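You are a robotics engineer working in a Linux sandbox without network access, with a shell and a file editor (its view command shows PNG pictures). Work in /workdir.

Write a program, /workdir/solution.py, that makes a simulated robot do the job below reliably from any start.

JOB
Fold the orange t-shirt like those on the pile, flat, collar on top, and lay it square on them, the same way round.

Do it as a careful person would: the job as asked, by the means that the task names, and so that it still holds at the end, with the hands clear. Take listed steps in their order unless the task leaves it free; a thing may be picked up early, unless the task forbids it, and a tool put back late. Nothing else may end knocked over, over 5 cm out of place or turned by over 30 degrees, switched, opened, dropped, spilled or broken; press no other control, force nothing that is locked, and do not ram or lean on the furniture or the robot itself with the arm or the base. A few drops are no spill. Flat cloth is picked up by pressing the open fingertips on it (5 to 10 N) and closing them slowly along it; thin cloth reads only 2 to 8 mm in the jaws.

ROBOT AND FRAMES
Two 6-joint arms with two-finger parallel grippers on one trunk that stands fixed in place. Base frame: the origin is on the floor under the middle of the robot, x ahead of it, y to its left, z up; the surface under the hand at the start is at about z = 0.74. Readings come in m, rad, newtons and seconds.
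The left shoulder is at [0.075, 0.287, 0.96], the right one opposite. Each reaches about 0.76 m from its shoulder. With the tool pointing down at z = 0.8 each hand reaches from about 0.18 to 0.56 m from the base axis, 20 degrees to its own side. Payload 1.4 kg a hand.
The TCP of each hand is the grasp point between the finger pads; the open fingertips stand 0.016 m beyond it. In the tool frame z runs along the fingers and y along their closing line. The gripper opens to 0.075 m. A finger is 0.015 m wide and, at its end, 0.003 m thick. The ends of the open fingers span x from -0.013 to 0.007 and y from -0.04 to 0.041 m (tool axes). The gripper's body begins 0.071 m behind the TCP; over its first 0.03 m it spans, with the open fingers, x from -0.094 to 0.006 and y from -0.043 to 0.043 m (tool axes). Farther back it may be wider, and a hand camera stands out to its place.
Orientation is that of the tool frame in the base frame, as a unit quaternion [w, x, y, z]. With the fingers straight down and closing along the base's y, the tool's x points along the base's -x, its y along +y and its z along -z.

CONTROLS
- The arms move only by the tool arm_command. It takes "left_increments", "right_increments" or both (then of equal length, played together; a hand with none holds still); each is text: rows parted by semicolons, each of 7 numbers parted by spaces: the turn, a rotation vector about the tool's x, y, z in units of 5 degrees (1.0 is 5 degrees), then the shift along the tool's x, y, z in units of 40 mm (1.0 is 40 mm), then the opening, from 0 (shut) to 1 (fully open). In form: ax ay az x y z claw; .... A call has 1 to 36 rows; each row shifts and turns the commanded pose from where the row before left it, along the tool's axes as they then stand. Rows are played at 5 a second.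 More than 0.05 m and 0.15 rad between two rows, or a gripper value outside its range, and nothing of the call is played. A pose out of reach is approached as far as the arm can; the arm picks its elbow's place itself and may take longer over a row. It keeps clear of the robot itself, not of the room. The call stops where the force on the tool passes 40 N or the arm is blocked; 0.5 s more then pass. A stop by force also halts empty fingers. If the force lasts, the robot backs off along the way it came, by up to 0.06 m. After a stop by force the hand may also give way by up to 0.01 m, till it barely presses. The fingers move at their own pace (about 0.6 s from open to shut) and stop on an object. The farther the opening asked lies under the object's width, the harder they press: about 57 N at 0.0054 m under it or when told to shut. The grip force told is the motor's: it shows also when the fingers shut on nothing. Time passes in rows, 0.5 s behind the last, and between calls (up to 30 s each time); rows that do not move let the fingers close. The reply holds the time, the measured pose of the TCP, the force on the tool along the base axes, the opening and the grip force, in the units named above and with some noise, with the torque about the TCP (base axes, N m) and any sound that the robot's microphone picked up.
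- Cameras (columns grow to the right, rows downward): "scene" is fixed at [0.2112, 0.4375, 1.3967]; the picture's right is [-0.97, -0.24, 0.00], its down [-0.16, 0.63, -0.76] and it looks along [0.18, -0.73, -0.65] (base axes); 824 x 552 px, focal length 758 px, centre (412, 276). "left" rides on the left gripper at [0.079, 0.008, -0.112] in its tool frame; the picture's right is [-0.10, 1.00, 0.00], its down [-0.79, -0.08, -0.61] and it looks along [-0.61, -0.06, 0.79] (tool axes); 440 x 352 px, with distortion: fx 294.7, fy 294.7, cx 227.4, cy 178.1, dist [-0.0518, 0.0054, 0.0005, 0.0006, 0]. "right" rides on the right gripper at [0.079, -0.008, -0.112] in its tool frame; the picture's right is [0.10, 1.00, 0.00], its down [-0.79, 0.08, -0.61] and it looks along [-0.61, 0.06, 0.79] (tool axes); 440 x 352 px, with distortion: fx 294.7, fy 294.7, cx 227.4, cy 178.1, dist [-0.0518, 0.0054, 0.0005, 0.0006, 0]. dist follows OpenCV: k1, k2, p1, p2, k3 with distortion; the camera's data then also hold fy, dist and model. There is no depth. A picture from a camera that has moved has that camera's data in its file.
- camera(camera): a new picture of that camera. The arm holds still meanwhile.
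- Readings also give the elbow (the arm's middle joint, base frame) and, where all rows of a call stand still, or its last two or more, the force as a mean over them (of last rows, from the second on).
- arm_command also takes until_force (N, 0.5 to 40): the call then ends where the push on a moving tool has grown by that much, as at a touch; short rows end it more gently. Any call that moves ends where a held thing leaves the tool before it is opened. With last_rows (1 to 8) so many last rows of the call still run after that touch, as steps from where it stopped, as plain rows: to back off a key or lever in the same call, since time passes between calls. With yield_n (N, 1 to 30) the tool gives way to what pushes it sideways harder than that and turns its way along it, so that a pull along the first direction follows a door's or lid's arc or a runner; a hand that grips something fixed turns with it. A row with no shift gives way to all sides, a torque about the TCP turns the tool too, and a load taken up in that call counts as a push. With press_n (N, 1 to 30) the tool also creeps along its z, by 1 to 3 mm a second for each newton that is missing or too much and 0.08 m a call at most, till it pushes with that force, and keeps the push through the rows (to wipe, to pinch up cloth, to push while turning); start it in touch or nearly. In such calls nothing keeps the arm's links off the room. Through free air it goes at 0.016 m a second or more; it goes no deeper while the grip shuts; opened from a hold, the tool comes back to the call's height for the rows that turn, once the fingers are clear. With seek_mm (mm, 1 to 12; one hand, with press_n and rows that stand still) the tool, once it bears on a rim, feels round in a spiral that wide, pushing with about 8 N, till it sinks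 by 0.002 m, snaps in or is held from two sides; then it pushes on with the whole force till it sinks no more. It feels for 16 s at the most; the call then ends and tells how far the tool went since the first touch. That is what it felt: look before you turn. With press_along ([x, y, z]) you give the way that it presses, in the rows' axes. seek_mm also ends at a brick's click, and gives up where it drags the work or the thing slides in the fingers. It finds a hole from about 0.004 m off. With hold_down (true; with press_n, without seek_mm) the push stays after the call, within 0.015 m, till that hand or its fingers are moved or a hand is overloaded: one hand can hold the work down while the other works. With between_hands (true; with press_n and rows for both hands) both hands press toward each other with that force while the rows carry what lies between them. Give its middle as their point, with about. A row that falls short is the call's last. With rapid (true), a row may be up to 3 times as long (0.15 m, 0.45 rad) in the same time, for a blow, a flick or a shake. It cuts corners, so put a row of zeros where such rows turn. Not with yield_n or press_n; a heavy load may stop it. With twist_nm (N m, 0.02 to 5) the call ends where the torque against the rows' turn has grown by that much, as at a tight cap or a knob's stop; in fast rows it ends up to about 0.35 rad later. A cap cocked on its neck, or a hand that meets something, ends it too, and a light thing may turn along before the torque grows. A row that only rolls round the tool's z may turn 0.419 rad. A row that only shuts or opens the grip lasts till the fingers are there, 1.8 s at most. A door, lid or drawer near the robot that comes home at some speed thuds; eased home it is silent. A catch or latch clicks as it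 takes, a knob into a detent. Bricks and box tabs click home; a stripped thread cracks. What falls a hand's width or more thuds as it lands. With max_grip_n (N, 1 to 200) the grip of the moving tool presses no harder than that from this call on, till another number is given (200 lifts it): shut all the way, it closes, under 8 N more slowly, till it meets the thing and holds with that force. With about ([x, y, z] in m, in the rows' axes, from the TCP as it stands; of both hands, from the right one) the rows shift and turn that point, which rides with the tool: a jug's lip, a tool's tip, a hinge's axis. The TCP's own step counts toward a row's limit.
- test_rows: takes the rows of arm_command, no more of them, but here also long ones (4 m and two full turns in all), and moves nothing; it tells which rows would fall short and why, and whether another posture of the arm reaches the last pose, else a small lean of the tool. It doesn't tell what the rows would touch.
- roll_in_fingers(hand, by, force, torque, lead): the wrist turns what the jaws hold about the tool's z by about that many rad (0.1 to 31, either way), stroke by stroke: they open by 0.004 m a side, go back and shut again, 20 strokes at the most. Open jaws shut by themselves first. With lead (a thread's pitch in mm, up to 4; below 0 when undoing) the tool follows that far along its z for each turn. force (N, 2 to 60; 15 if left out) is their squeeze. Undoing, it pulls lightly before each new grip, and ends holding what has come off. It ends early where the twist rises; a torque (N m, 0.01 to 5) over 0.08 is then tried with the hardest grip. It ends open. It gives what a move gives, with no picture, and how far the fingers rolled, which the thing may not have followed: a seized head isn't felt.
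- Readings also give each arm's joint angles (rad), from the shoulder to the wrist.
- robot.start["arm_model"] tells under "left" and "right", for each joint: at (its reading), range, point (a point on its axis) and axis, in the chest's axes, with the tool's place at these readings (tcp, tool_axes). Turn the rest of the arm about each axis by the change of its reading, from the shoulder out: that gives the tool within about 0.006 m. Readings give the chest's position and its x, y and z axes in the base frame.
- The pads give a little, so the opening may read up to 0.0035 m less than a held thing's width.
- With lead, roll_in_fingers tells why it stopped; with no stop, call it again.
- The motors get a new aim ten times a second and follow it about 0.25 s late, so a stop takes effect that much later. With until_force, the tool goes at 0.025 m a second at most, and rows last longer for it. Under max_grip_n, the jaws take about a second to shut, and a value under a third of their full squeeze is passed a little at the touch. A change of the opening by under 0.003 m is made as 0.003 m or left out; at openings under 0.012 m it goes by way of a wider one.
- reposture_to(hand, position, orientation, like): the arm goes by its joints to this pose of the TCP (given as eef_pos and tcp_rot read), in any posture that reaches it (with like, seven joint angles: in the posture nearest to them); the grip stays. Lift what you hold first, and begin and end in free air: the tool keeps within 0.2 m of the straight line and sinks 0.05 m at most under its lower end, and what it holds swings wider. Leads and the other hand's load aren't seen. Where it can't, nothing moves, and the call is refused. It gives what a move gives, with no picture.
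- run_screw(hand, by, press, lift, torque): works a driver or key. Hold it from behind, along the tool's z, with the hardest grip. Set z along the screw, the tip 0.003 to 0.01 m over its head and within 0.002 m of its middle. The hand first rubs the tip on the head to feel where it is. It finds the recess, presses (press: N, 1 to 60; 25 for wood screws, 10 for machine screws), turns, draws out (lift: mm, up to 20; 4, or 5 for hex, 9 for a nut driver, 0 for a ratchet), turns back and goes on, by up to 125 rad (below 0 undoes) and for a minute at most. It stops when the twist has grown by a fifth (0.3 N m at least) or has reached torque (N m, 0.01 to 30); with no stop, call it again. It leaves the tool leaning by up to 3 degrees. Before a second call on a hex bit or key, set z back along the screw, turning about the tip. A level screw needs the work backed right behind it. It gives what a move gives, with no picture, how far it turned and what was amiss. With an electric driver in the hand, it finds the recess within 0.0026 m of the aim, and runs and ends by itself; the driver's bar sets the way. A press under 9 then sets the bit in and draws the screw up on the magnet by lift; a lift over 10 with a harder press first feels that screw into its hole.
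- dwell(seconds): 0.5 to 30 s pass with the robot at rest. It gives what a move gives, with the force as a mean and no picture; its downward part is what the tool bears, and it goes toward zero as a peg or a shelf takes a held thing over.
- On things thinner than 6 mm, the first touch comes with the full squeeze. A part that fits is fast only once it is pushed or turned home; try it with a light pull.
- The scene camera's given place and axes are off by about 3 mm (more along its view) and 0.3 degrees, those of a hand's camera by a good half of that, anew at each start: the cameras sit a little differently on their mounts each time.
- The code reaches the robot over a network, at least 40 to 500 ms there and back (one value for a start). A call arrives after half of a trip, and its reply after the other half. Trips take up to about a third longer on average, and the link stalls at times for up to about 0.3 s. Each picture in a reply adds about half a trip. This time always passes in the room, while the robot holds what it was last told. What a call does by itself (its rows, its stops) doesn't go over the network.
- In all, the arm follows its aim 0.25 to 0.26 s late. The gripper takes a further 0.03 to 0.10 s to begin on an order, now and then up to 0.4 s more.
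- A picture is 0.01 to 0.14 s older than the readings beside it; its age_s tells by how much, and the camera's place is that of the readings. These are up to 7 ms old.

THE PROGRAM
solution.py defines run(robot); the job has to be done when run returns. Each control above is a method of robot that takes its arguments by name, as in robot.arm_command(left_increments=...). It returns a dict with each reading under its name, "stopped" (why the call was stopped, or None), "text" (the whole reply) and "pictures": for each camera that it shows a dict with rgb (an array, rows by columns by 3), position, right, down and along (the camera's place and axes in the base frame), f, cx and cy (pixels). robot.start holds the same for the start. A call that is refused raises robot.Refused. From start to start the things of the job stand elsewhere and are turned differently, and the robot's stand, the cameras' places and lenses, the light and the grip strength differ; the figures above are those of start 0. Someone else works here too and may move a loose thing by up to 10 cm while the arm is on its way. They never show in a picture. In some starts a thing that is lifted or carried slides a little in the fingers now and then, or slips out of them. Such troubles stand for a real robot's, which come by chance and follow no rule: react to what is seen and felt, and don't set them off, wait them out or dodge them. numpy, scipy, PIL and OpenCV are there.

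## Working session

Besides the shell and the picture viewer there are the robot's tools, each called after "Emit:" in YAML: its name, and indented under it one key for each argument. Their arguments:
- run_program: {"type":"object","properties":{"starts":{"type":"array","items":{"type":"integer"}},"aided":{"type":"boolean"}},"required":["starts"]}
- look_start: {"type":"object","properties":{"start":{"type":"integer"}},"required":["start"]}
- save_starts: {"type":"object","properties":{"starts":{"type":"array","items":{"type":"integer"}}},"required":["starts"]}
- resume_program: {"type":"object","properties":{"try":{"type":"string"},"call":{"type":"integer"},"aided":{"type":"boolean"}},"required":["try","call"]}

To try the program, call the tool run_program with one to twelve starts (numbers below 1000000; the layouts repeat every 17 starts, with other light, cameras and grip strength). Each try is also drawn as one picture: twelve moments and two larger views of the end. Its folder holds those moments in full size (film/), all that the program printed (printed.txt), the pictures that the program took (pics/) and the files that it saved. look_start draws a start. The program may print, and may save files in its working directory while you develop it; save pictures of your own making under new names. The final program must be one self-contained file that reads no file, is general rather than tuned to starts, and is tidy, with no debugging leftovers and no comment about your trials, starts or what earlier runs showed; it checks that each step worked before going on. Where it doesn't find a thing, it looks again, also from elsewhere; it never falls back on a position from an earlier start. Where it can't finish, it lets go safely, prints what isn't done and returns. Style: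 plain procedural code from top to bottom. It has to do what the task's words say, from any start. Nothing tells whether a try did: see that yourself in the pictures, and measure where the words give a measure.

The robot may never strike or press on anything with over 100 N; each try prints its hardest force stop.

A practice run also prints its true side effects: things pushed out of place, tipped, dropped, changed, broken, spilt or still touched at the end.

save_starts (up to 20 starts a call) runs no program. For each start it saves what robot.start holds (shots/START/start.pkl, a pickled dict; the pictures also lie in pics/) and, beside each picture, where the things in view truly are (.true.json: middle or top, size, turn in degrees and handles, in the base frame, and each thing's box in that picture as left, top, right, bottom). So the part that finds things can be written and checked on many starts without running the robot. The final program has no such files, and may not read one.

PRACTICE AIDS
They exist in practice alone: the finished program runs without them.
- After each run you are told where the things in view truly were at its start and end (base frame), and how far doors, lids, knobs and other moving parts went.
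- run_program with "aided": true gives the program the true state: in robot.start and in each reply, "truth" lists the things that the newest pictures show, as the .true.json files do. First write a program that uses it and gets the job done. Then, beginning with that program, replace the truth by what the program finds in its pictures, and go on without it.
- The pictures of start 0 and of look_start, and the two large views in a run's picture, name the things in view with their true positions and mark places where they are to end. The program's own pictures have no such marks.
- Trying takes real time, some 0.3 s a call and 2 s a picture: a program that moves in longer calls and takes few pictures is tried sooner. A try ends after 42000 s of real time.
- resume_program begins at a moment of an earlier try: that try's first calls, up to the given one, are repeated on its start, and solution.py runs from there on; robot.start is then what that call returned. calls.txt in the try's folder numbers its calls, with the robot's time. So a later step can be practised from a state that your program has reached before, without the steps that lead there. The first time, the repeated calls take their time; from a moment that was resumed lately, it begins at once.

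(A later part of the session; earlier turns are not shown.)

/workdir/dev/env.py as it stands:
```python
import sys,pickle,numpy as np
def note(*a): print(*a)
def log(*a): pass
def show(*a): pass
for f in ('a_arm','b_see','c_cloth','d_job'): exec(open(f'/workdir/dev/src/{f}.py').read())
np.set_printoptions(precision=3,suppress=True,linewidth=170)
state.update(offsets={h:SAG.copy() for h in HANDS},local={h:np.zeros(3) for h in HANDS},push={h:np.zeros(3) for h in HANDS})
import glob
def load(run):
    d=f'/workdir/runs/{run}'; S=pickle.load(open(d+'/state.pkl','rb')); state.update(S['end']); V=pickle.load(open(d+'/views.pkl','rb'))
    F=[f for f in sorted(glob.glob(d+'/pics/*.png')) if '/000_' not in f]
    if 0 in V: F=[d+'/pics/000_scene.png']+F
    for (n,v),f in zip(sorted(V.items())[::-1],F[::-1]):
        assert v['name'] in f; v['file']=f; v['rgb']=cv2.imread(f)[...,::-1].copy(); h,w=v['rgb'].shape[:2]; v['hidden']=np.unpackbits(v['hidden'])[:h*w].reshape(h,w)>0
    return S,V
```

```bash
cd /workdir/dev; cat src/b_see.py
```

```text
# ---------------------------------------------------------------- seeing

# Half the outline of a t-shirt that lies flat: along it from the hem, and across from its middle.
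HALF_SHIRT = [(0, 0.1825), (0.296, 0.1825), (0.279, 0.22), (0.378, 0.281), (0.387, 0.275), (0.455, 0.153),
              (0.487, 0.07), (0.499, 0.057), (0.487, 0.03), (0.484, 0)]
SHIRT = np.array([(a, -b) for a, b in HALF_SHIRT] + HALF_SHIRT[-2::-1])[::-1]
CLOTH = TABLE + 0.003
GRID = np.stack(np.meshgrid(np.arange(0, 1.001, 0.01), np.arange(-0.8, 0.801, 0.01), indexing="ij"), -1)


def orthonormal(matrix):
    u, _, v = np.linalg.svd(matrix)
    return u @ v


def project(view, points, pose):
    local = (points - pose[0]) @ pose[1]
    depth = np.maximum(local[..., 2], 1e-3)
    x, y = local[..., 0] / depth, local[..., 1] / depth
    k1, k2, p1, p2, k3 = view["dist"]
    r = np.minimum(x * x + y * y, 2.5)
    radial = 1 + k1 * r + k2 * r ** 2 + k3 * r ** 3
    x, y = x * radial + 2 * p1 * x * y + p2 * (r + 2 * x * x), y * radial + p1 * (r + 2 * y * y) + 2 * p2 * x * y
    return np.stack([x, y], -1) * view["lens"].diagonal()[:2] + view["lens"][:2, 2]


def rays(view, pixels):
    flat = cv2.undistortPoints(pixels.astype(float).reshape(-1, 1, 2), view["lens"], view["dist"]).reshape(-1, 2)
    return np.c_[flat, np.ones(len(flat))]


def on_plane(directions, pose, height):
    """Where rays of a camera meet a level plane, and how far off that is."""
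    directions = directions @ pose[1].T
    distance = (height - pose[0][2]) / np.minimum(directions[:, 2], -0.05)
    return (pose[0] + distance[:, None] * directions)[:, :2], distance


def make_view(name, picture):
    """A picture with its lens, its camera's place as read, and the pixels that the own gripper or the stand hides."""
    axes = orthonormal(np.array([picture["right"], picture["down"], picture["along"]]).T)
    view = {"name": name, "rgb": picture["rgb"], "pose": (np.array(picture["position"]), axes),
            "lens": np.array([[picture["f"], 0, picture["cx"]], [0, picture.get("fy", picture["f"]), picture["cy"]],
                              [0, 0, 1.0]]),
            "dist": np.array(picture.get("dist", np.zeros(5)), float)}
    hidden = np.zeros(view["rgb"].shape[:2], np.uint8)
    if name in HANDS:
        position, axes = view["hand"] = read_pose(name)
        half = gap_of(name) / 2
        parts = [[[0.008, s * (half - 0.001), 0.018], [0.008, s * (half + 0.004), 0.018],
                  [-0.013, s * (half - 0.001), 0.018], [0.008, s * (half + 0.029), -0.066],
                  [0.008, s * (half - 0.001), -0.07], [-0.06, s * (half - 0.001), -0.06]] for s in (-1, 1)]
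        parts.append([[x, y, z] for x in (0.008, -0.094) for y in (-0.062, 0.062) for z in (-0.064, -0.09)])
        for part in parts:
            corners = project(view, position + np.array(part) @ axes.T, view["pose"])
            cv2.fillConvexPoly(hidden, cv2.convexHull(corners.astype(np.int32)), 1)
        hidden = cv2.dilate(hidden, np.ones((13, 13), np.uint8))
    hidden[:3], hidden[-3:], hidden[:, :3], hidden[:, -3:] = 1, 1, 1, 1
    pixels = np.indices(hidden.shape)[::-1, ::4, ::4]
    stand = on_plane(rays(view, pixels.reshape(2, -1).T), camera_pose(view), STAND_TOP)[0][:, 0] < STAND_FRONT + 0.004
    stand = cv2.resize(stand.reshape(pixels.shape[1:]).astype(np.uint8), hidden.shape[::-1])
    view["hidden"] = (hidden | stand) > 0
    return view


def take_view(name):
    return make_view(name, state["robot"].camera(camera=name)["pictures"][name])


def camera_pose(view, offsets=None, error=np.zeros(6)):
    """The camera's true place and axes; error turns and shifts it further, about the TCP for a hand."""
    position, axes = view["pose"]
    pivot, rotation, shift = position, turn(error[:3]), error[3:]
    if "hand" in view:
        pivot = view["hand"][0]
        place, tool_axes = shifted(view["name"], *view["hand"], (offsets or state["offsets"])[view["name"]])
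        rotation, shift = rotation @ tool_axes @ view["hand"][1].T, shift + place - pivot
    return pivot + shift + rotation @ (position - pivot), rotation @ axes


def balanced(rgb):
    """Red, green and blue of a picture, scaled so that its grey parts are neutral."""
    smooth = cv2.GaussianBlur(rgb, (0, 0), 0.9) + 4.0
    sample = smooth[::4, ::4].reshape(-1, 3)
    sample = np.vstack([sample / sample[:, 1:2], np.ones(3)])
    grey = sample[(np.abs(np.log(sample[:, 0])) < 0.24) & (np.abs(np.log(sample[:, 0] / sample[:, 2])) < 0.45)]
    return np.moveaxis(smooth / np.median(grey, 0), -1, 0)


def orange(rgb):
    red, green, blue_ = balanced(rgb)
    return (red > 1.24 * green) & (red > 1.36 * blue_)


def blue(rgb):
    red, _, blue_ = balanced(rgb)
    return (blue_ > 1.32 * red) & (blue_ > 35)


def pixels_of(view, points):
    """The rows and columns at which a view has these points, and whether it shows them."""
    pose = camera_pose(view)
    pixels = np.clip(project(view, points, pose), 0, np.array(view["hidden"].shape[::-1]) - 1).astype(int)
    where = pixels[..., 1], pixels[..., 0]
    return where, ~view["hidden"][where] & (unit(points - pose[0]) @ pose[1][:, 2] > 0.6)


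def votes_for(views, colour, height):
    """For each centimetre of the table: 1 where the views show the colour, -1 where they do not, 0 where none sees."""
    points = np.concatenate([GRID, np.full((*GRID.shape[:2], 1), height)], -1)
    found, seen = np.zeros(GRID.shape[:2]), np.zeros(GRID.shape[:2])
    for view in views:
        where, shown = pixels_of(view, points)
        found, seen = found + (shown & colour(view["rgb"])[where]), seen + shown
    return (2 * found - seen) / np.maximum(seen, 1)


def search(votes, outline, yaws):
    """The frame, with one of these yaws, at which the outline gathers most votes, and their area in square metres."""
    best = []
    for yaw in np.radians(yaws):
        stamp = np.zeros((121, 121))
        corners = placed(outline, np.array([60, 60, yaw, 100]))
        cv2.fillPoly(stamp, [np.round(corners[:, ::-1]).astype(np.int32)], 1)
        score = cv2.filter2D(votes, -1, stamp, borderType=cv2.BORDER_CONSTANT)
        at = np.unravel_index(score.argmax(), score.shape)
        best.append((score[at] * 1e-4, *GRID[at], yaw))
    area, *frame = max(best)
    return np.r_[frame, 1], area


def edges_of(view, mask, every=4):
    """Rays to points on the mask's outline that nothing hides, and rays to a step farther along it."""
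    mask = cv2.morphologyEx(mask.astype(np.uint8), cv2.MORPH_OPEN, np.ones((3, 3), np.uint8))
    lines = [c[:, 0] for c in cv2.findContours(mask, cv2.RETR_EXTERNAL, cv2.CHAIN_APPROX_NONE)[0]
             if cv2.contourArea(c) > 150]
    if not lines:
        return np.zeros((0, 3)), np.zeros((0, 3))
    pixels = np.vstack(lines)
    along = unit(np.vstack([np.roll(line, -4, 0) - np.roll(line, 4, 0) for line in lines]))
    chosen = np.flatnonzero(~view["hidden"][pixels[:, 1], pixels[:, 0]])[::every]
    if not len(chosen):
        return np.zeros((0, 3)), np.zeros((0, 3))
    return rays(view, pixels[chosen] + 0.5), rays(view, pixels[chosen] + 0.5 + along[chosen])


def nearest_sides(points, along, outline):
    """For edge points, the nearest side of the outline that runs their way, and the distance to it."""
    sides = np.roll(outline, -1, 0) - outline
    offsets = points[:, None] - outline
    share = np.clip((offsets * sides).sum(-1) / (sides * sides).sum(-1), 0, 1)
    distance = np.linalg.norm(offsets - share[..., None] * sides, axis=-1) + 0.2 * (along @ unit(sides).T > -0.75)
    return distance.argmin(1), distance.min(1)


def fit_edges(edge_sets, model, spread, height=CLOTH, reach=0.04):
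    """Fit parameters, with these prior spreads about zero, so that the edges lie on an outline.

    model(x) gives the cameras' poses and the outline. Returns x and each edge point's distance from the outline.
    """
    x = np.zeros(len(spread))
    for tolerance in np.r_[np.geomspace(reach, 0.002, 8), 0.002, 0.002]:
        poses, outline = model(x)
        matches = []
        for (first, second), pose in zip(edge_sets, poses):
            points, distance = on_plane(first, pose, height)
            side, miss = nearest_sides(points, unit(on_plane(second, pose, height)[0] - points), outline)
            matches.append((side, miss, 1 / (1 + (miss / tolerance) ** 2) / (0.003 + 0.012 * distance)))

        def residuals(values):
            poses, outline = model(values)
            normals = unit(np.roll(outline, -1, 0) - outline) @ np.array([[0, -1], [1, 0]])
            parts = [((on_plane(edges[0], pose, height)[0] - outline[side]) * normals[side]).sum(1) * weight
                     for edges, pose, (side, _, weight) in zip(edge_sets, poses, matches)]
            return np.concatenate(parts + [values / spread])

        now = residuals(x)
        slopes = np.stack([(residuals(x + 1e-5 * e) - now) / 1e-5 for e in np.eye(len(x))], 1)
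        x = x - np.linalg.lstsq(slopes, now, rcond=None)[0]
    return x, [miss for _, miss, _ in matches]


def look_pose(hand, target, others=()):
    """A pose from which the hand's camera looks down on target from as high and as straight as it can.

    It keeps clear of the other hand at the poses given.
    """
    mount = orthonormal(np.array([[-0.1 * SIDE[hand], 1, 0], [-0.79, -0.08 * SIDE[hand], -0.61],
                                  [-0.61, -0.06 * SIDE[hand], 0.79]]).T)
    yaw, height, back, aside = (a.ravel() for a in np.meshgrid(
        np.radians(np.arange(-150, 151, 15)), np.arange(1.25, 0.99, -0.03), np.arange(-0.1, 0.51 if others else 0.21, 0.05),
        np.arange(-0.18, 0.19, 0.06)))
    ahead = np.c_[np.cos(yaw), np.sin(yaw), 0 * yaw]
    camera = np.r_[target[:2], 0] + height[:, None] * UP - back[:, None] * ahead + aside[:, None] * np.cross(UP, ahead)
    along = unit(np.r_[target[:2], TABLE] + 0.16 * (height - TABLE)[:, None] * ahead - camera)
    down = unit(ahead - along * (ahead * along).sum(1, keepdims=True))
    axes = np.stack([np.cross(down, along), down, along], -1) @ mount.T
    places = camera - axes @ np.array([0.079, 0.008 * SIDE[hand], -0.112])
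    angles = joints(hand, places, axes)[0]
    faults, (centres, radii) = strains(hand, places, axes, OPEN)
    good = (faults < -0.004).all(1) & (np.abs(angles[:, 3:]) < [1.42, 1.4, 1.93]).all(1)
    good &= (places[:, 0] > 0.2) & (places[:, 2] > 0.88)
    for pose in others:
        good[good] = overlaps((centres[good], radii), balls_of(OTHER[hand], *pose)).max(-1) < -0.02
    if not good.any():
        raise Trouble(f"the {hand} hand cannot look at {np.round(target, 2)}")
    best = np.where(good, height - 2 * (back ** 2 + aside ** 2) - 0.011 * np.abs(yaw), -9).argmax()
    return places[best], axes[best], OPEN


def look_at(hand, target):
    travel({hand: look_pose(hand, target)})
    return take_view(hand)


def look_with_both(target):
    """A picture from high above with each hand's camera."""
    views = []
    for hand in HANDS:
        park([OTHER[hand]])
        views.append(look_at(hand, target))
    park()
    return views


def share_on(misses, tolerance=0.006):
    return float(np.mean(np.r_[np.concatenate(misses), 1] < tolerance))


def calibrate(views, frame):
    """Refine the flat shirt's frame, and learn from it how far the joints stand off their readings."""
    edge_sets = [edges_of(view, orange(view["rgb"]), 5) for view in views]
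    spread = [0.05, 0.05, 0.2, 0.01] + 2 * [0.01, 0.007, 0.012, 0.04, 0.04, 0.05]
    for view in views:
        spread += [0.006] * 3 + [0.002 if "hand" in view else 0.003] * 3

    def offsets_of(x):
        return {"left": SAG + x[4:10], "right": SAG + x[10:16]}

    def model(x):
        poses = [camera_pose(view, offsets_of(x), error) for view, error in zip(views, x[16:].reshape(-1, 6))]
        return poses, placed(SHIRT, frame + x[:4])

    x, misses = fit_edges(edge_sets, model, np.array(spread))
    return frame + x[:4], offsets_of(x), misses


def flat_outline(shape):
    return SHIRT


def strip_outline(shape):
    """The shirt with its sides folded in: shape holds changes of its half widths and of its ends."""
    sides = [[(end, s * (0.107 + widths[0])), (0.24, s * (0.107 + widths[1])), (0.474 + shape[8], s * (0.107 + widths[2]))]
             for s, widths, end in ((1, shape[:3], shape[6]), (-1, shape[3:6], shape[7]))]
    neck = [(along + shape[8], across) for along, across in HALF_SHIRT[6:]]
    return np.array(sides[0] + neck + [(a, -b) for a, b in neck[-2::-1]] + sides[1][::-1])


def half_outline(shape):
    """The shirt with its left side folded in."""
    return np.vstack([strip_outline(shape)[:3], SHIRT[6:]])


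def folded_outline(shape):
    """A folded shirt about its middle, the collar ahead: shape holds changes of length, width and taper."""
    length, width, taper = 0.117 + shape[0] / 2, 0.104 + shape[1] / 2, shape[2] / 2
    half = [(-length, width - taper), (0, width), (length, width)]
    return np.array(half + [(a, -b) for a, b in half[::-1]])


# For each form of the shirt: its outline, the spreads of its shape values and the height of its edges.
FORMS = {"flat": (flat_outline, [], CLOTH),
         "half": (half_outline, [0.015] * 6 + [0.005, 0.005, 0.004], TABLE + 0.005),
         "strip": (strip_outline, [0.015] * 6 + [0.01] * 3, TABLE + 0.006),
         "folded": (folded_outline, [0.02, 0.02, 0.01], TABLE + 0.012)}


def fit_form(views, form, frame, colour=orange, raised=0.0):
    """Refine a form's frame and shape from the colour's edges in the views."""
    outline_of, spread, height = FORMS[form]
    edge_sets = [edges_of(view, colour(view["rgb"]), 4) for view in views]
    first = 3 + len(spread)
    spread = [0.03, 0.03, 0.15] + spread + ([0.005] * 3 + [0.002] * 3) * len(views)

    def model(x):
        poses = [camera_pose(view, error=error) for view, error in zip(views, x[first:].reshape(-1, 6))]
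        return poses, placed(outline_of(x[3:first]), frame + np.r_[x[:3], 0])

    x, misses = fit_edges(edge_sets, model, np.array(spread), height + raised, 0.03)
    found = {"form": form, "frame": frame + np.r_[x[:3], 0], "outline": outline_of(x[3:first]), "match": share_on(misses)}
    (note if colour is orange else log)("fit", form, found["frame"][:2], round(np.degrees(found["frame"][2]), 1), x[3:first].round(3), round(found["match"], 2))  #D
    return found


def search_form(votes, form, yaws):
    outline_of, spread, _ = FORMS[form]
    return search(votes, outline_of(np.zeros(len(spread))), yaws)
```

```bash
cd /workdir/dev; cat src/c_cloth.py
```

```text
# ---------------------------------------------------------------- handling cloth

def plan_pinches(wishes, gap, lean=0.0, weights=(1, 8, 0.7)):
    """Pinches of edges for (spot, inward heading) wishes: one finger stands on spot, the other one closes toward it.

    Leaning outward, the hand puts more of its push on the outer finger. A repeated step leans a little differently.
    """
    goals, lean = {}, lean + (0, -2, 2)[state["repeats"] % 3]
    for hand, (spot, inward) in wishes.items():
        easy = 0.6 * bearing(spot - shoulder(hand)[:2])
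        axes = tool(easy + (inward - easy) % 180 - 90, lean, inward)
        goals[hand] = [(np.r_[spot, TABLE + height] - heading(inward) * opening / 2, axes, opening)
                       for height, opening in ((0.04, gap), (-0.005, gap), (-0.005, 0.0))]
    grasps = {}
    for hand, poses in plan(goals, dict.fromkeys(goals, weights), 20).items():
        spot, inward = wishes[hand]
        axes = poses[1][1]
        across = unit(axes[:, 1] * [1, 1, 0]) * np.sign(axes[:, 1] @ heading(inward))
        grasps[hand] = {"spot": np.array(spot), "axes": axes, "across": across, "gap": gap,
                        "outward": unit(spot - shoulder(hand)[:2])}
        log("   pinch", hand, np.round(spot, 3), "change", round(bearing(across) - inward), "lean", np.degrees(axes[2, 1]).round(), "tilt", np.degrees(np.arcsin(axes[2, 0])).round())  #D
    return grasps


def pinch_pose(grasp, height, gap=None, back=0.0):
    gap = grasp["gap"] if gap is None else gap
    tip = np.r_[grasp["spot"] - back * grasp["outward"], height] - grasp["across"] * gap / 2
    return tcp_for(tip, grasp["axes"], gap), grasp["axes"], gap


def goal_over(grasp, height):
    return tip_of(pinch_pose(grasp, TABLE + height)), grasp["axes"], grasp["gap"]


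def poses_for(goals, weights=None):
    return {hand: path[0] for hand, path in plan({hand: [goal] for hand, goal in goals.items()}, weights).items()}


def hover(grasp, height=0.026):
    return [pinch_pose(grasp, TABLE + height)] * 2


def make_up_lag(hand):
    state["push"][hand] = state["command"][hand][0] - read_pose(hand)[0]


def settle(hand, shirt, spread=0.02):
    """Close over an edge of the shirt, see by how much the hand is off the place where it is thought to be."""
    view = take_view(hand)
    edges, height = edges_of(view, orange(view["rgb"]), 3), FORMS[shirt["form"]][2]
    near = np.linalg.norm(on_plane(edges[0], camera_pose(view), height)[0] - true_pose(hand)[0][:2], axis=1) < 0.11
    edges, outline = (edges[0][near], edges[1][near]), placed(shirt["outline"], shirt["frame"])
    error, misses = fit_edges([edges], lambda x: ([camera_pose(view, error=x)], outline),
                              np.array([0.008] * 3 + [spread, spread, 0.0005]), height, 0.03)
    note("settle", hand, (error[3:5] * 1000).round(), round(share_on(misses), 2), len(misses[0]))  #D
    if len(misses[0]) < 25 or share_on(misses) < 0.4 or np.linalg.norm(error[3:]) > 0.055 * share_on(misses):
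        raise Trouble(f"the shirt's edge is not under the {hand} hand")
    state["local"][hand] = error[3:]


def pinch(grasps, press=0.005, back=0.0):
    """From hovering, press the open fingertips on the table, and shut them with the inner one staying where it is.

    The fingertips of a stretched arm creep outward under the push; they are held back by so much.
    """
    feeling = dict(grasps)
    for hand in grasps:
        make_up_lag(hand)
    move({hand: [pinch_pose(grasp, TABLE + z, None, back / 3) for z in (0.012, 0.003, -0.004)] for hand, grasp in feeling.items()})
    for depth in (0.004, 0.009, 0.014, 0.019):
        for hand in list(feeling):
            height = tip_of(true_pose(hand))[2] - TABLE
            log("   touch", hand, round(height * 1000, 1), depth)  #D
            if height + depth > 0.004:
                state["local"][hand][2] += 0.001 - height
                state["push"][hand][2] = np.clip(state["push"][hand][2], -0.004, 0)
                del feeling[hand]
        if not feeling:
            break
        move({hand: [pinch_pose(grasp, TABLE - depth - 0.005, None, back / 3)] for hand, grasp in feeling.items()})
    move({hand: [pinch_pose(grasp, TABLE - press, grasp["gap"] * (1 - shut), back * min(1, 0.5 + shut))
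                 for shut in np.r_[np.linspace(0, 1, 8), 1]] for hand, grasp in grasps.items()})
    for hand in grasps:
        state["push"][hand] = np.zeros(3)
    check_hold(grasps)


def check_hold(hands):
    for hand in hands:
        if gap_of(hand) < 0.0007:
            raise Trouble(f"the {hand} hand has no hold of the shirt")


def brush_off(tip, axes, onward):
    """Goals that let go at tip and stroke the pinched bit of cloth flat on the way out."""
    return [(tip + onward * far + UP * high, axes, 0.014)
            for far, high in ((0, 0), (0, 0), (0.015, 0.002), (0.03, 0.005), (0.036, 0.03), (0.036, 0.07))]


def let_go():
    """Open the hands where they are, raise those that are low, and take them aside."""
    for hand in HANDS:
        state["push"][hand] = np.zeros(3)
        position, axes, held = true_pose(hand)
        if position[2] < 0.9:
            gap, eased = max(held, 0.03), position + 0.004 * UP
            clear = np.maximum(tip_of((position, axes, gap)) + 0.09 * UP, [0.24, -1, 0])
            with suppress(Trouble):
                move({hand: [(eased, axes, held)] + [(eased, axes, gap)] * 3 + [(position + 0.03 * UP, axes, gap)]})
            with suppress(Trouble):
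                move(plan({hand: [(clear, axes, gap)]}))
    park()
```

```bash
cd /workdir/dev; cat src/d_job.py; cat src/dbg.py
```

```text
# ---------------------------------------------------------------- finding the shirt and the pile

WORK = np.array([0.45, -0.03])
HEM_RANGE = 0.168, 0.225


def survey(scene):
    """Find the flat shirt from high and low with both hands' cameras, and set the arms' readings right by it."""
    views = []
    for hand in HANDS:
        park([OTHER[hand]])
        views.append(look_at(hand, WORK))
        travel({hand: (np.array([0.27, 0.07 * SIDE[hand], 0.96]), tool(0), OPEN)})
        views.append(take_view(hand))
    park()
    frame, _ = search(votes_for(views, orange, CLOTH), SHIRT, np.arange(-180, 180, 4))
    frame, offsets, misses = calibrate(views + [scene], frame)
    note("survey", frame, [round(share_on([miss]), 2) for miss in misses])  #D
    if min(share_on([miss]) for miss in misses[:-1]) < 0.5:
        raise Trouble("the orange t-shirt is not found lying flat")
    state["offsets"] = offsets
    return {"form": "flat", "frame": frame, "outline": SHIRT}


def find_pile(first=(0.43, 0.4)):
    """The frame and the outline of the pile's top shirt, which has its print toward the fold."""
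    for target in np.array([first, (0.33, 0.48), (0.52, 0.32), (0.45, 0.1)]):
        view = look_at("left", target)
        frame, area = search_form(votes_for([view], blue, PILE_TOP), "folded", np.arange(-90, 90, 4))
        if area > 0.02:
            break
    else:
        raise Trouble("the pile is not found")
    if np.linalg.norm(frame[:2] - target) > 0.025:
        target, view = frame[:2], look_at("left", frame[:2])
    fits = [fit_form([view], "folded", frame + [0, 0, quarters * np.pi / 2, 0], blue, 0.021) for quarters in range(4)]
    spot = np.mgrid[-0.07:-0.035:0.005, -0.015:0.016:0.005].reshape(2, -1).T
    mask = blue(view["rgb"])

    def print_share(fit):
        where, shown = pixels_of(view, np.c_[placed(spot, fit["frame"]), np.full(len(spot), PILE_TOP)])
        return np.mean(shown & ~mask[where])

    pile = max(fits, key=print_share)
    pile["frame"][2] = wrapped(pile["frame"][2])
    note("pile", pile["frame"], np.array([print_share(fit) for fit in fits]))  #D
    if pile["match"] < 0.5 or print_share(pile) < 0.4:
        raise Trouble("the way round of the pile's shirts is not seen")
    return pile | {"seen at": target}


def see_unfolded(frame):
    """Tell how far the shirt, last seen at frame, has been folded, and where it lies."""
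    views = look_with_both(WORK)
    votes = votes_for(views, orange, CLOTH)
    found = {form: search_form(votes, form, np.degrees(frame[2]) + np.arange(-24, 25, 3)) for form in FORMS}
    note("forms", np.array([area for _, area in found.values()]))  #D
    form = max(found, key=lambda name: found[name][1])
    shirt = fit_form(views, form, np.r_[found[form][0][:3], frame[3]])
    if shirt["match"] < 0.45:
        raise Trouble("the shirt is out of shape")
    if form == "folded":
        shirt["frame"][2] += np.pi
    return shirt


def see_folded(target, yaw, pile):
    """Find the folded shirt, turned by about yaw, on the table or on the pile."""
    for _ in range(3):
        view = look_at("left", target)
        frame, area = search_form(votes_for([view], orange, TABLE + 0.03), "folded", np.degrees(yaw) + np.arange(-39, 40, 3))
        if area > 0.02 and np.linalg.norm(frame[:2] - target) < 0.1:
            on_pile = np.linalg.norm(frame[:2] - pile["frame"][:2]) < 0.12
            return fit_form([view], "folded", frame, orange, (PILE_TOP - TABLE) * on_pile) | {"on pile": on_pile}
        target = frame[:2] if area > 0.005 else WORK + [0, 0.15]
    raise Trouble("the folded shirt is not found")


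# ---------------------------------------------------------------- folding

def fold_side(shirt, side, goal, half_width):
    """Take a side by hem corner and cuff, draw the shirt to the goal frame, and lay that side over."""
    far, near = HANDS[::side]
    frame, yaw = shirt["frame"], np.degrees(goal[2])
    held = {near: (0.014, 0.158), far: (0.376, 0.256)}
    grasps = {}
    for hand, (along, across) in held.items():
        wish = placed([along, side * across], frame), np.degrees(frame[2]) - 90 * side
        grasps |= plan_pinches({hand: wish}, 0.045, 4.5 if hand == near else 0.5)

    def arc(hand, share, at=goal, taut=0.0):
        along, across = held[hand]
        radius, angle = across - half_width - 0.0025, np.pi * share
        landing = 0.012 if hand == near else 0.014 + 0.006 * (side < 0)
        height = TABLE + 0.008 + (landing - 0.008) * share + (0.9 if hand == near else 0.8) * radius * np.sin(angle)
        axes = grasps[hand]["axes"] if hand == far else tool(yaw, 22, yaw + 90 * side)
        return np.r_[placed([along, side * (across - radius * (1 - np.cos(angle) - taut))], at), height], axes, 0.0

    fixed = (20, 20, 20)
    waiting = np.r_[placed([0.33, 0], frame)[0], 0.4 * side, 0.86], tool(0, 25), 0.045
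    past_stand = np.maximum(goal_over(grasps[near], 0.04)[0], [0.215, -1, 0]), tool(yaw, -28), 0.045
    ready = poses_for({near: (past_stand[0] + 0.04 * UP, *past_stand[1:])}) | poses_for({far: waiting})
    travel(ready)
    move(plan({near: [past_stand] * 2}))
    settle(near, shirt)
    move({near: hover(grasps[near])})
    pinch({near: grasps[near]}, 0.006)
    aside = poses_for({near: arc(near, 0.08, frame), far: goal_over(grasps[far], 0.026)}, {far: fixed})[near]
    above = poses_for({far: goal_over(grasps[far], 0.07)})[far]
    move({near: [pinch_pose(grasps[near], TABLE + 0.01, 0.0), aside], far: [ready[far]] * 2 + [above] + hover(grasps[far])})
    check_hold([near])
    settle(far, shirt)
    pinch({far: grasps[far]})
    if np.any(goal != frame):
        move(plan({hand: [arc(hand, 0.1, frame)] + [arc(hand, 0.2, frame + f * (goal - frame), 0.08 * f)
                                                    for f in np.linspace(0, 1, 6)] for hand in held}), 0.03)
        check_hold(HANDS)
        show()  #D
        shares = np.linspace(0.3, 1, 7)
    else:
        shares = np.linspace(0, 1, 9)[1:]
    move(plan({hand: [arc(hand, share) for share in shares] for hand in held}), 0.035)
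    for hand in held:
        make_up_lag(hand)
    move(plan({hand: brush_off(*arc(hand, 1)[:2], heading(yaw - 90 * side)) for hand in held}))


def work_frame(frame):
    """Where the flat shirt is drawn to, as far as a pull on its left side can: straight ahead and near."""
    if frame[1] + 0.3 * frame[2] > -0.02:
        return frame
    nearest = placed(SHIRT[[0, -1]], frame)[:, 0].min()
    sideways = -frame[1]
    along = np.clip(max(0.225, nearest - 0.012) - frame[0], -0.6 * max(sideways, 0), 0.2 * max(sideways, 0))
    return np.array([frame[0] + along, 0, 0, frame[3]])


def fold_in_half(shirt):
    """Take the shoulders and roll the upper half low over the lower one, so that the sleeves stay inside.

    The upper half is laid a little to the left, as drawing the shirt on to the pile will shift it back.
    """
    frame, yaw = shirt["frame"], np.degrees(shirt["frame"][2])
    held = {hand: shirt["outline"][corner] - [0.024, 0.022 * SIDE[hand]] for hand, corner in zip(HANDS, (2, -3))}
    grasps = plan_pinches({hand: (placed(held[hand], frame), yaw + 180 + 45 * SIDE[hand]) for hand in HANDS}, 0.055, 0, (2, 8, 0.5))
    start, end, aside = held["left"][0], 0.061, shirt["outline"][[0, -1], 1].mean() + 0.008
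    way = [(start - 0.002, 0.02, 0), (start - 0.015, 0.05, 0.05), (start - 0.05, 0.075, 0.2), (start - 0.1, 0.085, 0.4),
           (start - 0.155, 0.085, 0.6), (start - 0.21, 0.085, 0.8), (start - 0.26, 0.085, 0.9),
           (end + 0.1, 0.075, 1), (end + 0.05, 0.06, 1), (end + 0.015, 0.04, 1), (end, 0.02, 1)]

    def goal(hand, along, height, turned):
        across = held[hand][1] + 0.004 * SIDE[hand] * min(1, 3 * turned) + aside * turned
        axes = tool(yaw - SIDE[hand] * (45 + 90 * turned), 40 - 25 * turned)
        return np.r_[placed([along, across], frame), TABLE + height], axes, 0.0

    travel(poses_for({hand: goal_over(grasps[hand], 0.07) for hand in HANDS}))
    move({hand: hover(grasps[hand], 0.032) for hand in HANDS})
    for hand in HANDS:
        settle(hand, shirt, 0.012)
    pinch(grasps, 0.009, 0.014)
    move({hand: [pinch_pose(grasps[hand], TABLE, 0.0)] for hand in HANDS})
    move(plan({hand: [goal(hand, *point) for point in way] for hand in HANDS}), 0.035)
    for hand in HANDS:
        make_up_lag(hand)
    move(plan({hand: brush_off(*goal(hand, *way[-1])[:2], heading(yaw + 180 - 60 * SIDE[hand])) for hand in HANDS}))


# ---------------------------------------------------------------- moving the folded shirt

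def slide(way, surface, lengthwise):
    """Press the left hand's open fingertips on the shirt, and lead them through (x, y, turn in rad) points.

    As far as the wrist allows, the fingertips stand side by side across the shirt, clear of its collar.
    """
    way = np.array(way)
    rolls = way[:, 2] - np.radians([bearing(point[:2] - shoulder("left")[:2]) for point in way])
    easiest, slack = -(rolls.max() + rolls.min()) / 2, max(0.0, 1.7 - np.ptp(rolls) / 2)
    yaws = np.degrees(way[:, 2] + easiest + np.clip(wrapped(2 * (lengthwise - easiest)) / 2, -slack, slack))

    def goal(k, height):
        return np.r_[way[k, :2], surface + height], tool(yaws[k]), OPEN

    upright = {"left": (8, 4, 1)}
    travel(poses_for({"left": goal(0, 0.11)}))
    move(plan({"left": [goal(0, 0.06)] * 2}, upright))
    make_up_lag("left")
    move(plan({"left": [goal(0, height) for height in (0.04, 0.02, 0.008, 0.002)]}, upright))
    move(plan({"left": [goal(k, 0.002) for k in range(1, len(way))]}, upright), 0.025)
    move(plan({"left": [goal(-1, height) for height in (0.05, 0.11)]}, upright))


def slide_strip(frame):
    """Slide the shirt lengthwise by its leading part, till both its hem and its shoulders are within reach."""
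    far = np.clip(frame[0], HEM_RANGE[0] + 0.02, HEM_RANGE[1] - 0.011) - frame[0]
    start = placed([0.3 if far > 0 else 0.14, 0], frame)
    shift = (far + 0.008 * np.sign(far)) * heading(np.degrees(frame[2]))[:2]
    slide([np.r_[start + share * shift, 0] for share in (0, 0.5, 1)], TABLE - 0.002, frame[2])


def slide_folded(frame, goal, firmer):
    """Slide and turn the folded shirt on the table; a large turn is made where the table has room for it.

    The lower half lags in a turn, so the hand turns too far and comes back with the upper half.
    """
    angle = wrapped(goal[2] - frame[2])
    beyond = angle + np.clip(angle, -0.16, 0.16)
    points = [np.r_[frame[:2], 0], np.r_[goal[:2], beyond], np.r_[goal[:2], angle + 0.2 * (beyond - angle)]]
    if abs(angle) > np.pi / 4:
        points.insert(1, np.array([0.42, 0.02, beyond]))
    way = [points[0]]
        count = int(max(np.linalg.norm(b[:2] - a[:2]) / 0.025, abs(b[2] - a[2]) / 0.14)) + 1
        way += list(np.linspace(a, b, count + 1)[1:])
    slide(way, TABLE - 0.003 - firmer, frame[2])


def draw_on_pile(shirt, pile):
    """Pinch the edge that faces the pile, lift it and draw the shirt up on to the pile.

    The pinch lies toward the collar, or the hem's corner would hang down and get tucked under. So the shirt
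    trails the hand a little aslant, and the hand ends with a swing that sets it square. The pile's top shirt
    slides easily: the hand goes slowly and leans ahead, so that the shirt arches and its far edge rides up.
    """
    frame, place = shirt["frame"], pile["frame"]
    yaw, repeats = np.degrees(place[2]), min(state["repeats"], 2)
    held = np.array([0.02, shirt["outline"][1, 1] - 0.05 - 0.006 * repeats])
    grasp = plan_pinches({"left": (placed(held, frame), np.degrees(frame[2]) - 90)}, OPEN)["left"]
    start, end = within(grasp["spot"], place), np.array([held[0] - 0.002, 0.087])
    line = held[0] - 0.031 - 0.22 * within(placed([0, -0.1], frame), place)[0]

    def goal(across, height, lean):
        along = np.interp(across, [start[1] + 0.015, start[1] + 0.08, 0, 0.078], [start[0], line, line, end[0]])
        return np.r_[placed([along, across], place), TABLE + height], tool(yaw, lean, yaw - 103), 0.0

    lift = [(start[1] - 0.01, 0.045, 0), (start[1] - 0.01, 0.08, 15)]
    near = [(start[1] + 0.015, 0.11, 30), (-0.14, 0.115, 36), (-0.1, 0.11, 36), (-0.06, 0.098, 36), (-0.02, 0.088, 36)]
    cross = [(0.01, 0.082, 36), (0.03, 0.078, 36), (0.05, 0.072, 31), (0.075, 0.066, 23), (end[1], 0.052, 12)]
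    path = plan({"left": [goal(*point) for point in lift + near + cross]}, {"left": (4, 1, 1)})["left"]
    log('lean', [np.degrees(np.arcsin(p[1][:, 2] @ np.c_[heading(yaw - 90), heading(yaw)])).round().tolist() for p in path[4:]])  #D
    travel(poses_for({"left": goal_over(grasp, 0.11)}))
    move({"left": hover(grasp, 0.05)})
    show("left")  #D
    pinch({"left": grasp}, 0.065 * np.sum((grasp["spot"] - shoulder("left")[:2]) ** 2) - 0.004)
    move({"left": [pinch_pose(grasp, TABLE + 0.015, 0.0)] + path[:2] + path[1:2]}, 0.02)
    note("off", "gap", gap_of("left"))  #D
    if gap_of("left") < 0.0057 - 0.001 * repeats:
        move({"left": [path[0], pinch_pose(grasp, TABLE + 0.015, 0.0)] + [pinch_pose(grasp, TABLE + 0.015, 0.05)] * 2}, 0.02)
        raise Trouble("the left hand has not got all layers of the shirt")
    move({"left": path[2:4]}, 0.02)
    move({"left": path[4:7]}, 0.005)
    log("at -0.02"); show("left")  #D
    move({"left": path[7:9]}, 0.002)
    log("at 0.03"); show("left")  #D
    move({"left": path[9:11]}, 0.002)
    log("at 0.075"); show("left")  #D
    move({"left": path[11:]}, 0.002)
    tip, axes, _ = goal(*cross[-1])
    move(plan({"left": [(tip + 0.024 * heading(yaw + 90) + high * UP, axes, 0.052) for high in (0, 0.005, 0.03, 0.08)]}), 0.03)


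# ---------------------------------------------------------------- the job

def offset_from(frame, goal):
    """How far a frame lies off a goal: along it, across it, and in degrees."""
    return np.r_[within(frame, goal), np.degrees(wrapped(frame[2] - goal[2]))]


def attempt(step, *arguments):
    """Do a step; if it fails, let go, so that the next look tells what is left to do."""
    try:
        step(*arguments)
        state["repeats"] = 0
    except Trouble as trouble:
        print(f"Trying again: {trouble}.")
        state["repeats"] += 1
        let_go()


def fold(shirt, half_width):
    for _ in range(9):
        state["shirt"] = shirt  #D
        frame = shirt["frame"]
        if shirt["form"] == "flat":
            attempt(fold_side, shirt, 1, work_frame(frame), half_width)
        elif shirt["form"] == "half":
            attempt(fold_side, shirt, -1, frame, half_width)
        elif not HEM_RANGE[0] < frame[0] < HEM_RANGE[1]:
            attempt(slide_strip, frame)
        else:
            attempt(fold_in_half, shirt)
        shirt = see_unfolded(frame)
        show()  #D
        if shirt["form"] == "folded":
            return shirt
    raise Trouble("the shirt is not folded")


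def beside(pile, table):
    """The frame next to the pile from which the shirt is drawn on to it; table holds the x of its two edges."""
    frame = np.r_[placed([0, -0.28], pile["frame"]), pile["frame"][2:]]
    corners = placed(pile["outline"], frame)[:, 0]
    shift = max(0.0, table[0] - 0.025 - corners.min()) + min(0.0, table[1] - corners.max())
    return np.r_[placed([shift / np.cos(frame[2]), 0], frame), frame[2:]]


def lay_on_pile(shirt, table):
    slides = 0
    for _ in range(10):
        state["shirt"] = shirt  #D
        pile = state["pile"]
        goal = beside(pile, table)
        off = np.abs(offset_from(shirt["frame"], goal))
        note("off", offset_from(shirt["frame"], goal))  #D
        if (off > np.array([0.02, 0.018, 6]) + slides * np.array([0.008, 0.002, 3])).any():
            attempt(slide_folded, shirt["frame"], goal, 0.002 * min(slides, 2))
            shirt, slides = see_folded(goal[:2], goal[2], pile), slides + 1
            continue
        state["pile"] = find_pile(pile["seen at"])
        if np.linalg.norm(state["pile"]["frame"][:2] - pile["frame"][:2]) < 0.012:
            attempt(draw_on_pile, shirt, pile)
            shirt = see_folded(goal[:2] if state["repeats"] else pile["seen at"], goal[2], pile)
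            if shirt["on pile"]:
                note("off", "pile", offset_from(shirt["frame"], pile["frame"]), shirt["outline"][2] * 2); show("left")  #D
                inspect(pile["frame"], dirs=(60,))  #D
                return
    raise Trouble("the shirt does not lie square on the pile")


def job():
    shirt = survey(make_view("scene", state["robot"].start["pictures"]["scene"]))
    reach = placed(SHIRT, shirt["frame"])[:, 0]
    table = reach.min() - 0.035, reach.max() + 0.02
    state["pile"] = find_pile()
    half_width = np.clip(state["pile"]["outline"][1, 1] + 0.005, 0.1, 0.112)
    park()
    state.update(half_width=half_width, table=table)  #D
    lay_on_pile(fold(shirt, half_width), table)
    park()


import time, pickle, copy, base64
np.set_printoptions(precision=3, suppress=True, linewidth=170)
LOG=[]; SNAP={}; T0=time.time(); TXT=[]; TRUTH={}
def log(*a): TXT.append(' '.join(str(k) for k in a))
def note(*a):
    log('##',*a)
    if a[0] in ('EXC','!!','off'): print(f"[{state['robot'].n}]",*a)
def snap(): return copy.deepcopy({k:v for k,v in state.items() if k not in('robot','reply')})
class Spy:
    def __init__(s,robot,n=0): s.r=robot; s.start=robot.start; s.Refused=robot.Refused; s.n=n
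    def __getattr__(s,name):
        def call(**k):
            import sys
            SNAP[s.n]=(SNAP.get(s.n,(snap(),))[0],snap())
            r=getattr(s.r,name)(**k); s.n+=1; SNAP[s.n]=(snap(),None)
            f=sys._getframe(1); tags=[]
            while f and len(tags)<4 and f.f_code.co_name!='run': tags.append(f.f_code.co_name); f=f.f_back
            tag='<'.join(t for t in tags if t not in ('move','take_view','job'))
            LOG.append((s.n,tag,{k:v for k,v in r.items() if k!='pictures'},state['command'].copy())); TRUTH.update({t['name']:t for t in r.get('truth',[])})
            if name=='arm_command':
                for h in HANDS:
                    if h+'_increments' in k:
                        c=state['command'][h]; p=np.array(r[h+'_eef_pos']); w,x,y,z=r[h+'_tcp_rot']; R=Rotation.from_quat([x,y,z,w]).as_matrix()
                        log(f"[{s.n}] {tag} t={r['t']:.1f} w={time.time()-T0:.0f} n={k[h+'_increments'].count(';')+1} {h[0]} tip={tip_of((p,R,r[h+'_finger_gap'])).round(3)} err={((p-c[0])*1000).round()} F={np.round(r[h+'_ft_force'])} gap={r[h+'_finger_gap']} gf={r[h+'_finger_force']:.0f}")
                extra=[l for l in r['text'].split('\n') if not l.startswith(('left_','right_','chest','t:','left j','right j','stops so far'))]
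                if extra: note('!!',extra)
            else: log(f"[{s.n}] {tag} {name} {k} w={time.time()-T0:.0f}")
            return r
        return call
VIEWS={}
_make_view=make_view
def make_view(name,picture):
    v=_make_view(name,picture); VIEWS[state['robot'].n]=v; return v
def dump():
    pickle.dump(LOG,open('log.pkl','wb')); SNAP['end']=snap(); pickle.dump(SNAP,open('state.pkl','wb')); open('log.txt','w').write('\n'.join(TXT)+'\n')
    pickle.dump({n:{k:x for k,x in v.items() if k!='rgb'}|{'hidden':np.packbits(v['hidden'])} for n,v in VIEWS.items()},open('views.pkl','wb'))
RESUME=None
def run(robot):
    spy=Spy(robot,RESUME[0] if RESUME else 0)
    if RESUME:
        begin(spy); state.update(pickle.loads(base64.b64decode(RESUME[1])))
    else: begin(spy)
    try: job()
    except Exception as e:
        import traceback; note('EXC',repr(e),[f'{f.name}:{f.lineno}' for f in traceback.extract_tb(e.__traceback__)[1:]])
        if type(robot).__name__=='Fake': raise
    finally: dump()
def show(cam='scene'):
    take_view(cam); log('    ',[(k['name'][7:11],k['centre'],k['yaw']+90,k['tilt']) for k in TRUTH.values() if 'yaw' in k], [(k['corners'],k['top_z'],k.get('own_corners'),k.get('neck')) for k in TRUTH.values() if 'corners' in k])
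def inspect(frame,hand='left',z=0.79,dirs=(0,60,120,180,270)):
    mount = orthonormal(np.array([[-0.1 * SIDE[hand], 1, 0], [-0.79, -0.08 * SIDE[hand], -0.61],[-0.61, -0.06 * SIDE[hand], 0.79]]).T)
    for d in dirs:
        dd,el,r,roll=(a.ravel() for a in np.meshgrid(np.radians(d+np.degrees(frame[2])+np.arange(-30,31,10)),np.radians(np.arange(15,56,5)),[0.24,0.28,0.32],np.radians(np.arange(0,360,15))))
        off=np.c_[np.cos(dd)*np.cos(el),np.sin(dd)*np.cos(el),np.sin(el)]; cam=np.r_[frame[:2],z]+r[:,None]*off; along=-off
        down=unit(-UP+along*along[:,2:]); down=down*np.cos(roll)[:,None]+np.cross(along,down)*np.sin(roll)[:,None]
        axes=np.stack([np.cross(down,along),down,along],-1)@mount.T; places=cam-axes@np.array([0.079,0.008*SIDE[hand],-0.112])
        f,b=strains(hand,places,axes,OPEN); ang=joints(hand,places,axes)[0]
        good=(f<-0.004).all(1)&(np.abs(ang[:,3:])<[1.42,1.4,1.93]).all(1)&(places[:,0]>0.2)&((b[0][...,2]-b[1]).min(1)>0.84)&((b[0][...,1]+b[1]).max(1)<max(0.62,frame[1]+0.2))
        if not good.any(): log('no inspect',d); continue
        k=np.where(good,-el-0.5*np.abs(wrapped(dd-np.radians(d)-frame[2]))-0.1*np.abs(wrapped(roll)),-99).argmax()
        p,R,g=aim_of(hand)
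        travel({hand:(np.r_[frame[:2]-[0.05,0],1.0],tool(0,20),OPEN)}); travel({hand:(places[k],axes[k],OPEN)}); take_view(hand)
```

```bash
cd /workdir/dev; cat fin.py; cat lb.py; cat t23.py; cat lg.sh; cat mk.sh; ls ../runs | tail -15; python3 fin.py /tmp/f.png 400 '059_*'
```

```text
# fin.py out size runs... : final top views, rectified about the pile, with the true blue (cyan) and grey (white) rectangles
from env import *
import re,glob
out,S=sys.argv[1],int(sys.argv[2]); ims=[]
for d in [k for a in sys.argv[3:] for k in sorted(glob.glob('/workdir/runs/'+a))]:
    run=d.split('/')[-1]; St,V=load(run); state.update(St['end']); T=open(d+'/log.txt').read().split('\n')
    ns=[int(m.group(1)) for l in T for m in [re.match(r"\[(\d+)\] look_at<see_folded",l)] if m]
    if not ns or 'pile' not in state: continue
    v=V[ns[-1]]; f=state['pile']['frame']; h=0.165
    G=placed(np.stack(np.meshgrid(np.linspace(h,-h,S),np.linspace(h,-h,S),indexing='ij'),-1),f)
    pix=project(v,np.concatenate([G,np.full((S,S,1),0.79)],-1),camera_pose(v)).astype('f4'); im=cv2.remap(v['rgb'],pix[...,0],pix[...,1],cv2.INTER_CUBIC)
    im=np.clip(im*(235.0/np.percentile(im,98)),0,255).astype('u1')
    r=np.array([[.122,.1075],[.122,-.1075],[-.122,-.1075],[-.122,.1075]])
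    cv2.polylines(im,[np.round((h-r[:,::-1])/2/h*S).astype('i4')],True,(0,255,255),1)
    cv2.putText(im,run,(4,14),0,0.5,(255,255,0),1,cv2.LINE_AA); ims.append(im[...,::-1])
cols=4 if len(ims)>6 else 3
rows=[np.hstack(ims[i:i+cols]) for i in range(0,len(ims),cols)]; W=max(r.shape[1] for r in rows)
cv2.imwrite(out,np.vstack([np.pad(r,((0,0),(0,W-r.shape[1]),(0,0))) for r in rows]))
# blue and orange in the pile's frame, along a draw
import sys,re,ast,numpy as np
for run in sys.argv[1:]:
    print('==',run); b0=None; at=''
    for l in open(f'/workdir/runs/{run}/log.txt'):
        if l.startswith('at '): at=l[3:].strip()
        if l.startswith('## off'): print(l.strip()); at='end'
        m=re.match(r"\s+(\[\('.*?\)\]) (\[.*\])$",l.rstrip())
        if m:
            P={k[0]:k for k in ast.literal_eval(m.group(1))}; O=ast.literal_eval(m.group(2))
            if 'blue' not in P: continue
            if b0 is None: b0=P['blue']
            a=np.radians(b0[2]); R=np.array([[np.cos(a),-np.sin(a)],[np.sin(a),np.cos(a)]]); f=lambda p:((np.array(p[:2])-b0[1][:2])@R*1000).round().astype(int).tolist()
            C=sorted([f(c)+[round((c[2]-0.74)*1000)] for c in O[0][0]],key=lambda c:np.arctan2(c[1]-np.mean([f(k)[1] for k in O[0][0]]),c[0])) if O else ''
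            print(at,'blue',f(P['blue'][1]),P['blue'][2]-b0[2],'corners',C,O[0][1] if O else '',[f(c) for c in O[0][2][:2]+[O[0][3]]] if O and len(O[0])>2 else ''); at=''
# settle views before shoulder pinches with the planned finger line drawn
from env import *
import re
out=sys.argv[1]; ims=[]
for a in sys.argv[2:]:
    run,h,*ks=a.split(':'); St,V=load(run); L=pickle.load(open(f'/workdir/runs/{run}/log.pkl','rb'))
    hand={'l':'left','r':'right'}[h]
    ns=[n for n,tag,r,c in L if tag.startswith('settle<fold_in') and V[n]['name']==hand]
    for k in map(int,ks):
        n=ns[k]; v=V[n]; state.update(St[n][0]); 
        P=[(m,r) for m,tag,r,c in L if m>n and tag.startswith('pinch<')]; m0=P[0][0]; P=[p for i,p in enumerate(P) if p[0]==m0+i]
        c=None; pts=[]
        for m,r in P[-2:]:
            state['reply']=r; p,R=shifted(hand,*read_pose(hand),state['offsets'][hand]); g=gap_of(hand)
            pts.append([p+R@np.array([x,s*g/2,0.016]) for s in(-1,1) for x in(-0.013,0.007)])
        pts=np.array(pts); c=pts[1].mean(0)[:2]; S=380; hh=0.075
        G=c+np.stack(np.meshgrid(np.linspace(hh,-hh,S),np.linspace(hh,-hh,S),indexing='ij'),-1)
        pix=project(v,np.concatenate([G,np.full((S,S,1),0.745)],-1),camera_pose(v)).astype('f4'); im=cv2.remap(v['rgb'],pix[...,0],pix[...,1],cv2.INTER_CUBIC)
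        im=np.clip(im*(235.0/np.percentile(im,98)),0,255).astype('u1')
        for q,col in zip(pts,((0,255,255),(0,255,0))):
            u=np.round((hh-(q[:,:2]-c))[:,::-1]/2/hh*S).astype(int); cv2.line(im,u[0],u[1],col,2); cv2.line(im,u[2],u[3],col,2)
        cv2.putText(im,f"{run[4:]} {n} gap {g}",(4,14),0,0.5,(255,255,0),1,cv2.LINE_AA); ims.append(im[...,::-1])
cols=5; rows=[np.hstack(ims[i:i+cols]) for i in range(0,len(ims),cols)]; W=max(r.shape[1] for r in rows)
cv2.imwrite(out,np.vstack([np.pad(r,((0,0),(0,W-r.shape[1]),(0,0))) for r in rows]))
#!/bin/sh
# compact log of a resumed draw
grep -v "camera {" ../runs/$1/log.txt | grep -v " r tip" | sed -e 's/^ *//' -e "s/('grey[^)]*)//" -e 's/ err=.*gap=/ gap=/' -e 's/, 0.771\]/]/' -e 's/w=[0-9]* n=[0-9]* l//' | awk '/^\[\(/{print " ", $0; next}{printf "\n%s", $0}' | grep -v '^$' | cut -c1-230
#!/bin/sh
# mk.sh [experiment|-] [run call] : dev build; the state is that at the call's end (commands) with what was known before the next call
cd /workdir/dev/src; cat a_arm.py b_see.py c_cloth.py d_job.py dbg.py > /workdir/solution.py
if [ -n "$1" ] && [ "$1" != - ]; then cat "$1" >> /workdir/solution.py; fi
if [ -n "$2" ]; then python3 - "$2" "$3" >> /workdir/solution.py <<'P'
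import sys,pickle,base64
S=pickle.load(open(f'/workdir/runs/{sys.argv[1]}/state.pkl','rb')); n=int(sys.argv[2])
a,b=S[n]; s={**(b or S['end']),**{k:a[k] for k in ('command','local','push')}}
print(f"RESUME=({n},{base64.b64encode(pickle.dumps(s))!r})")
P
fi
056_start45
057_start45
058_start45
059_start21
059_start22
059_start33
059_start34
059_start40
059_start41
059_start42
059_start43
059_start44
059_start47
059_start48
059_start49
```

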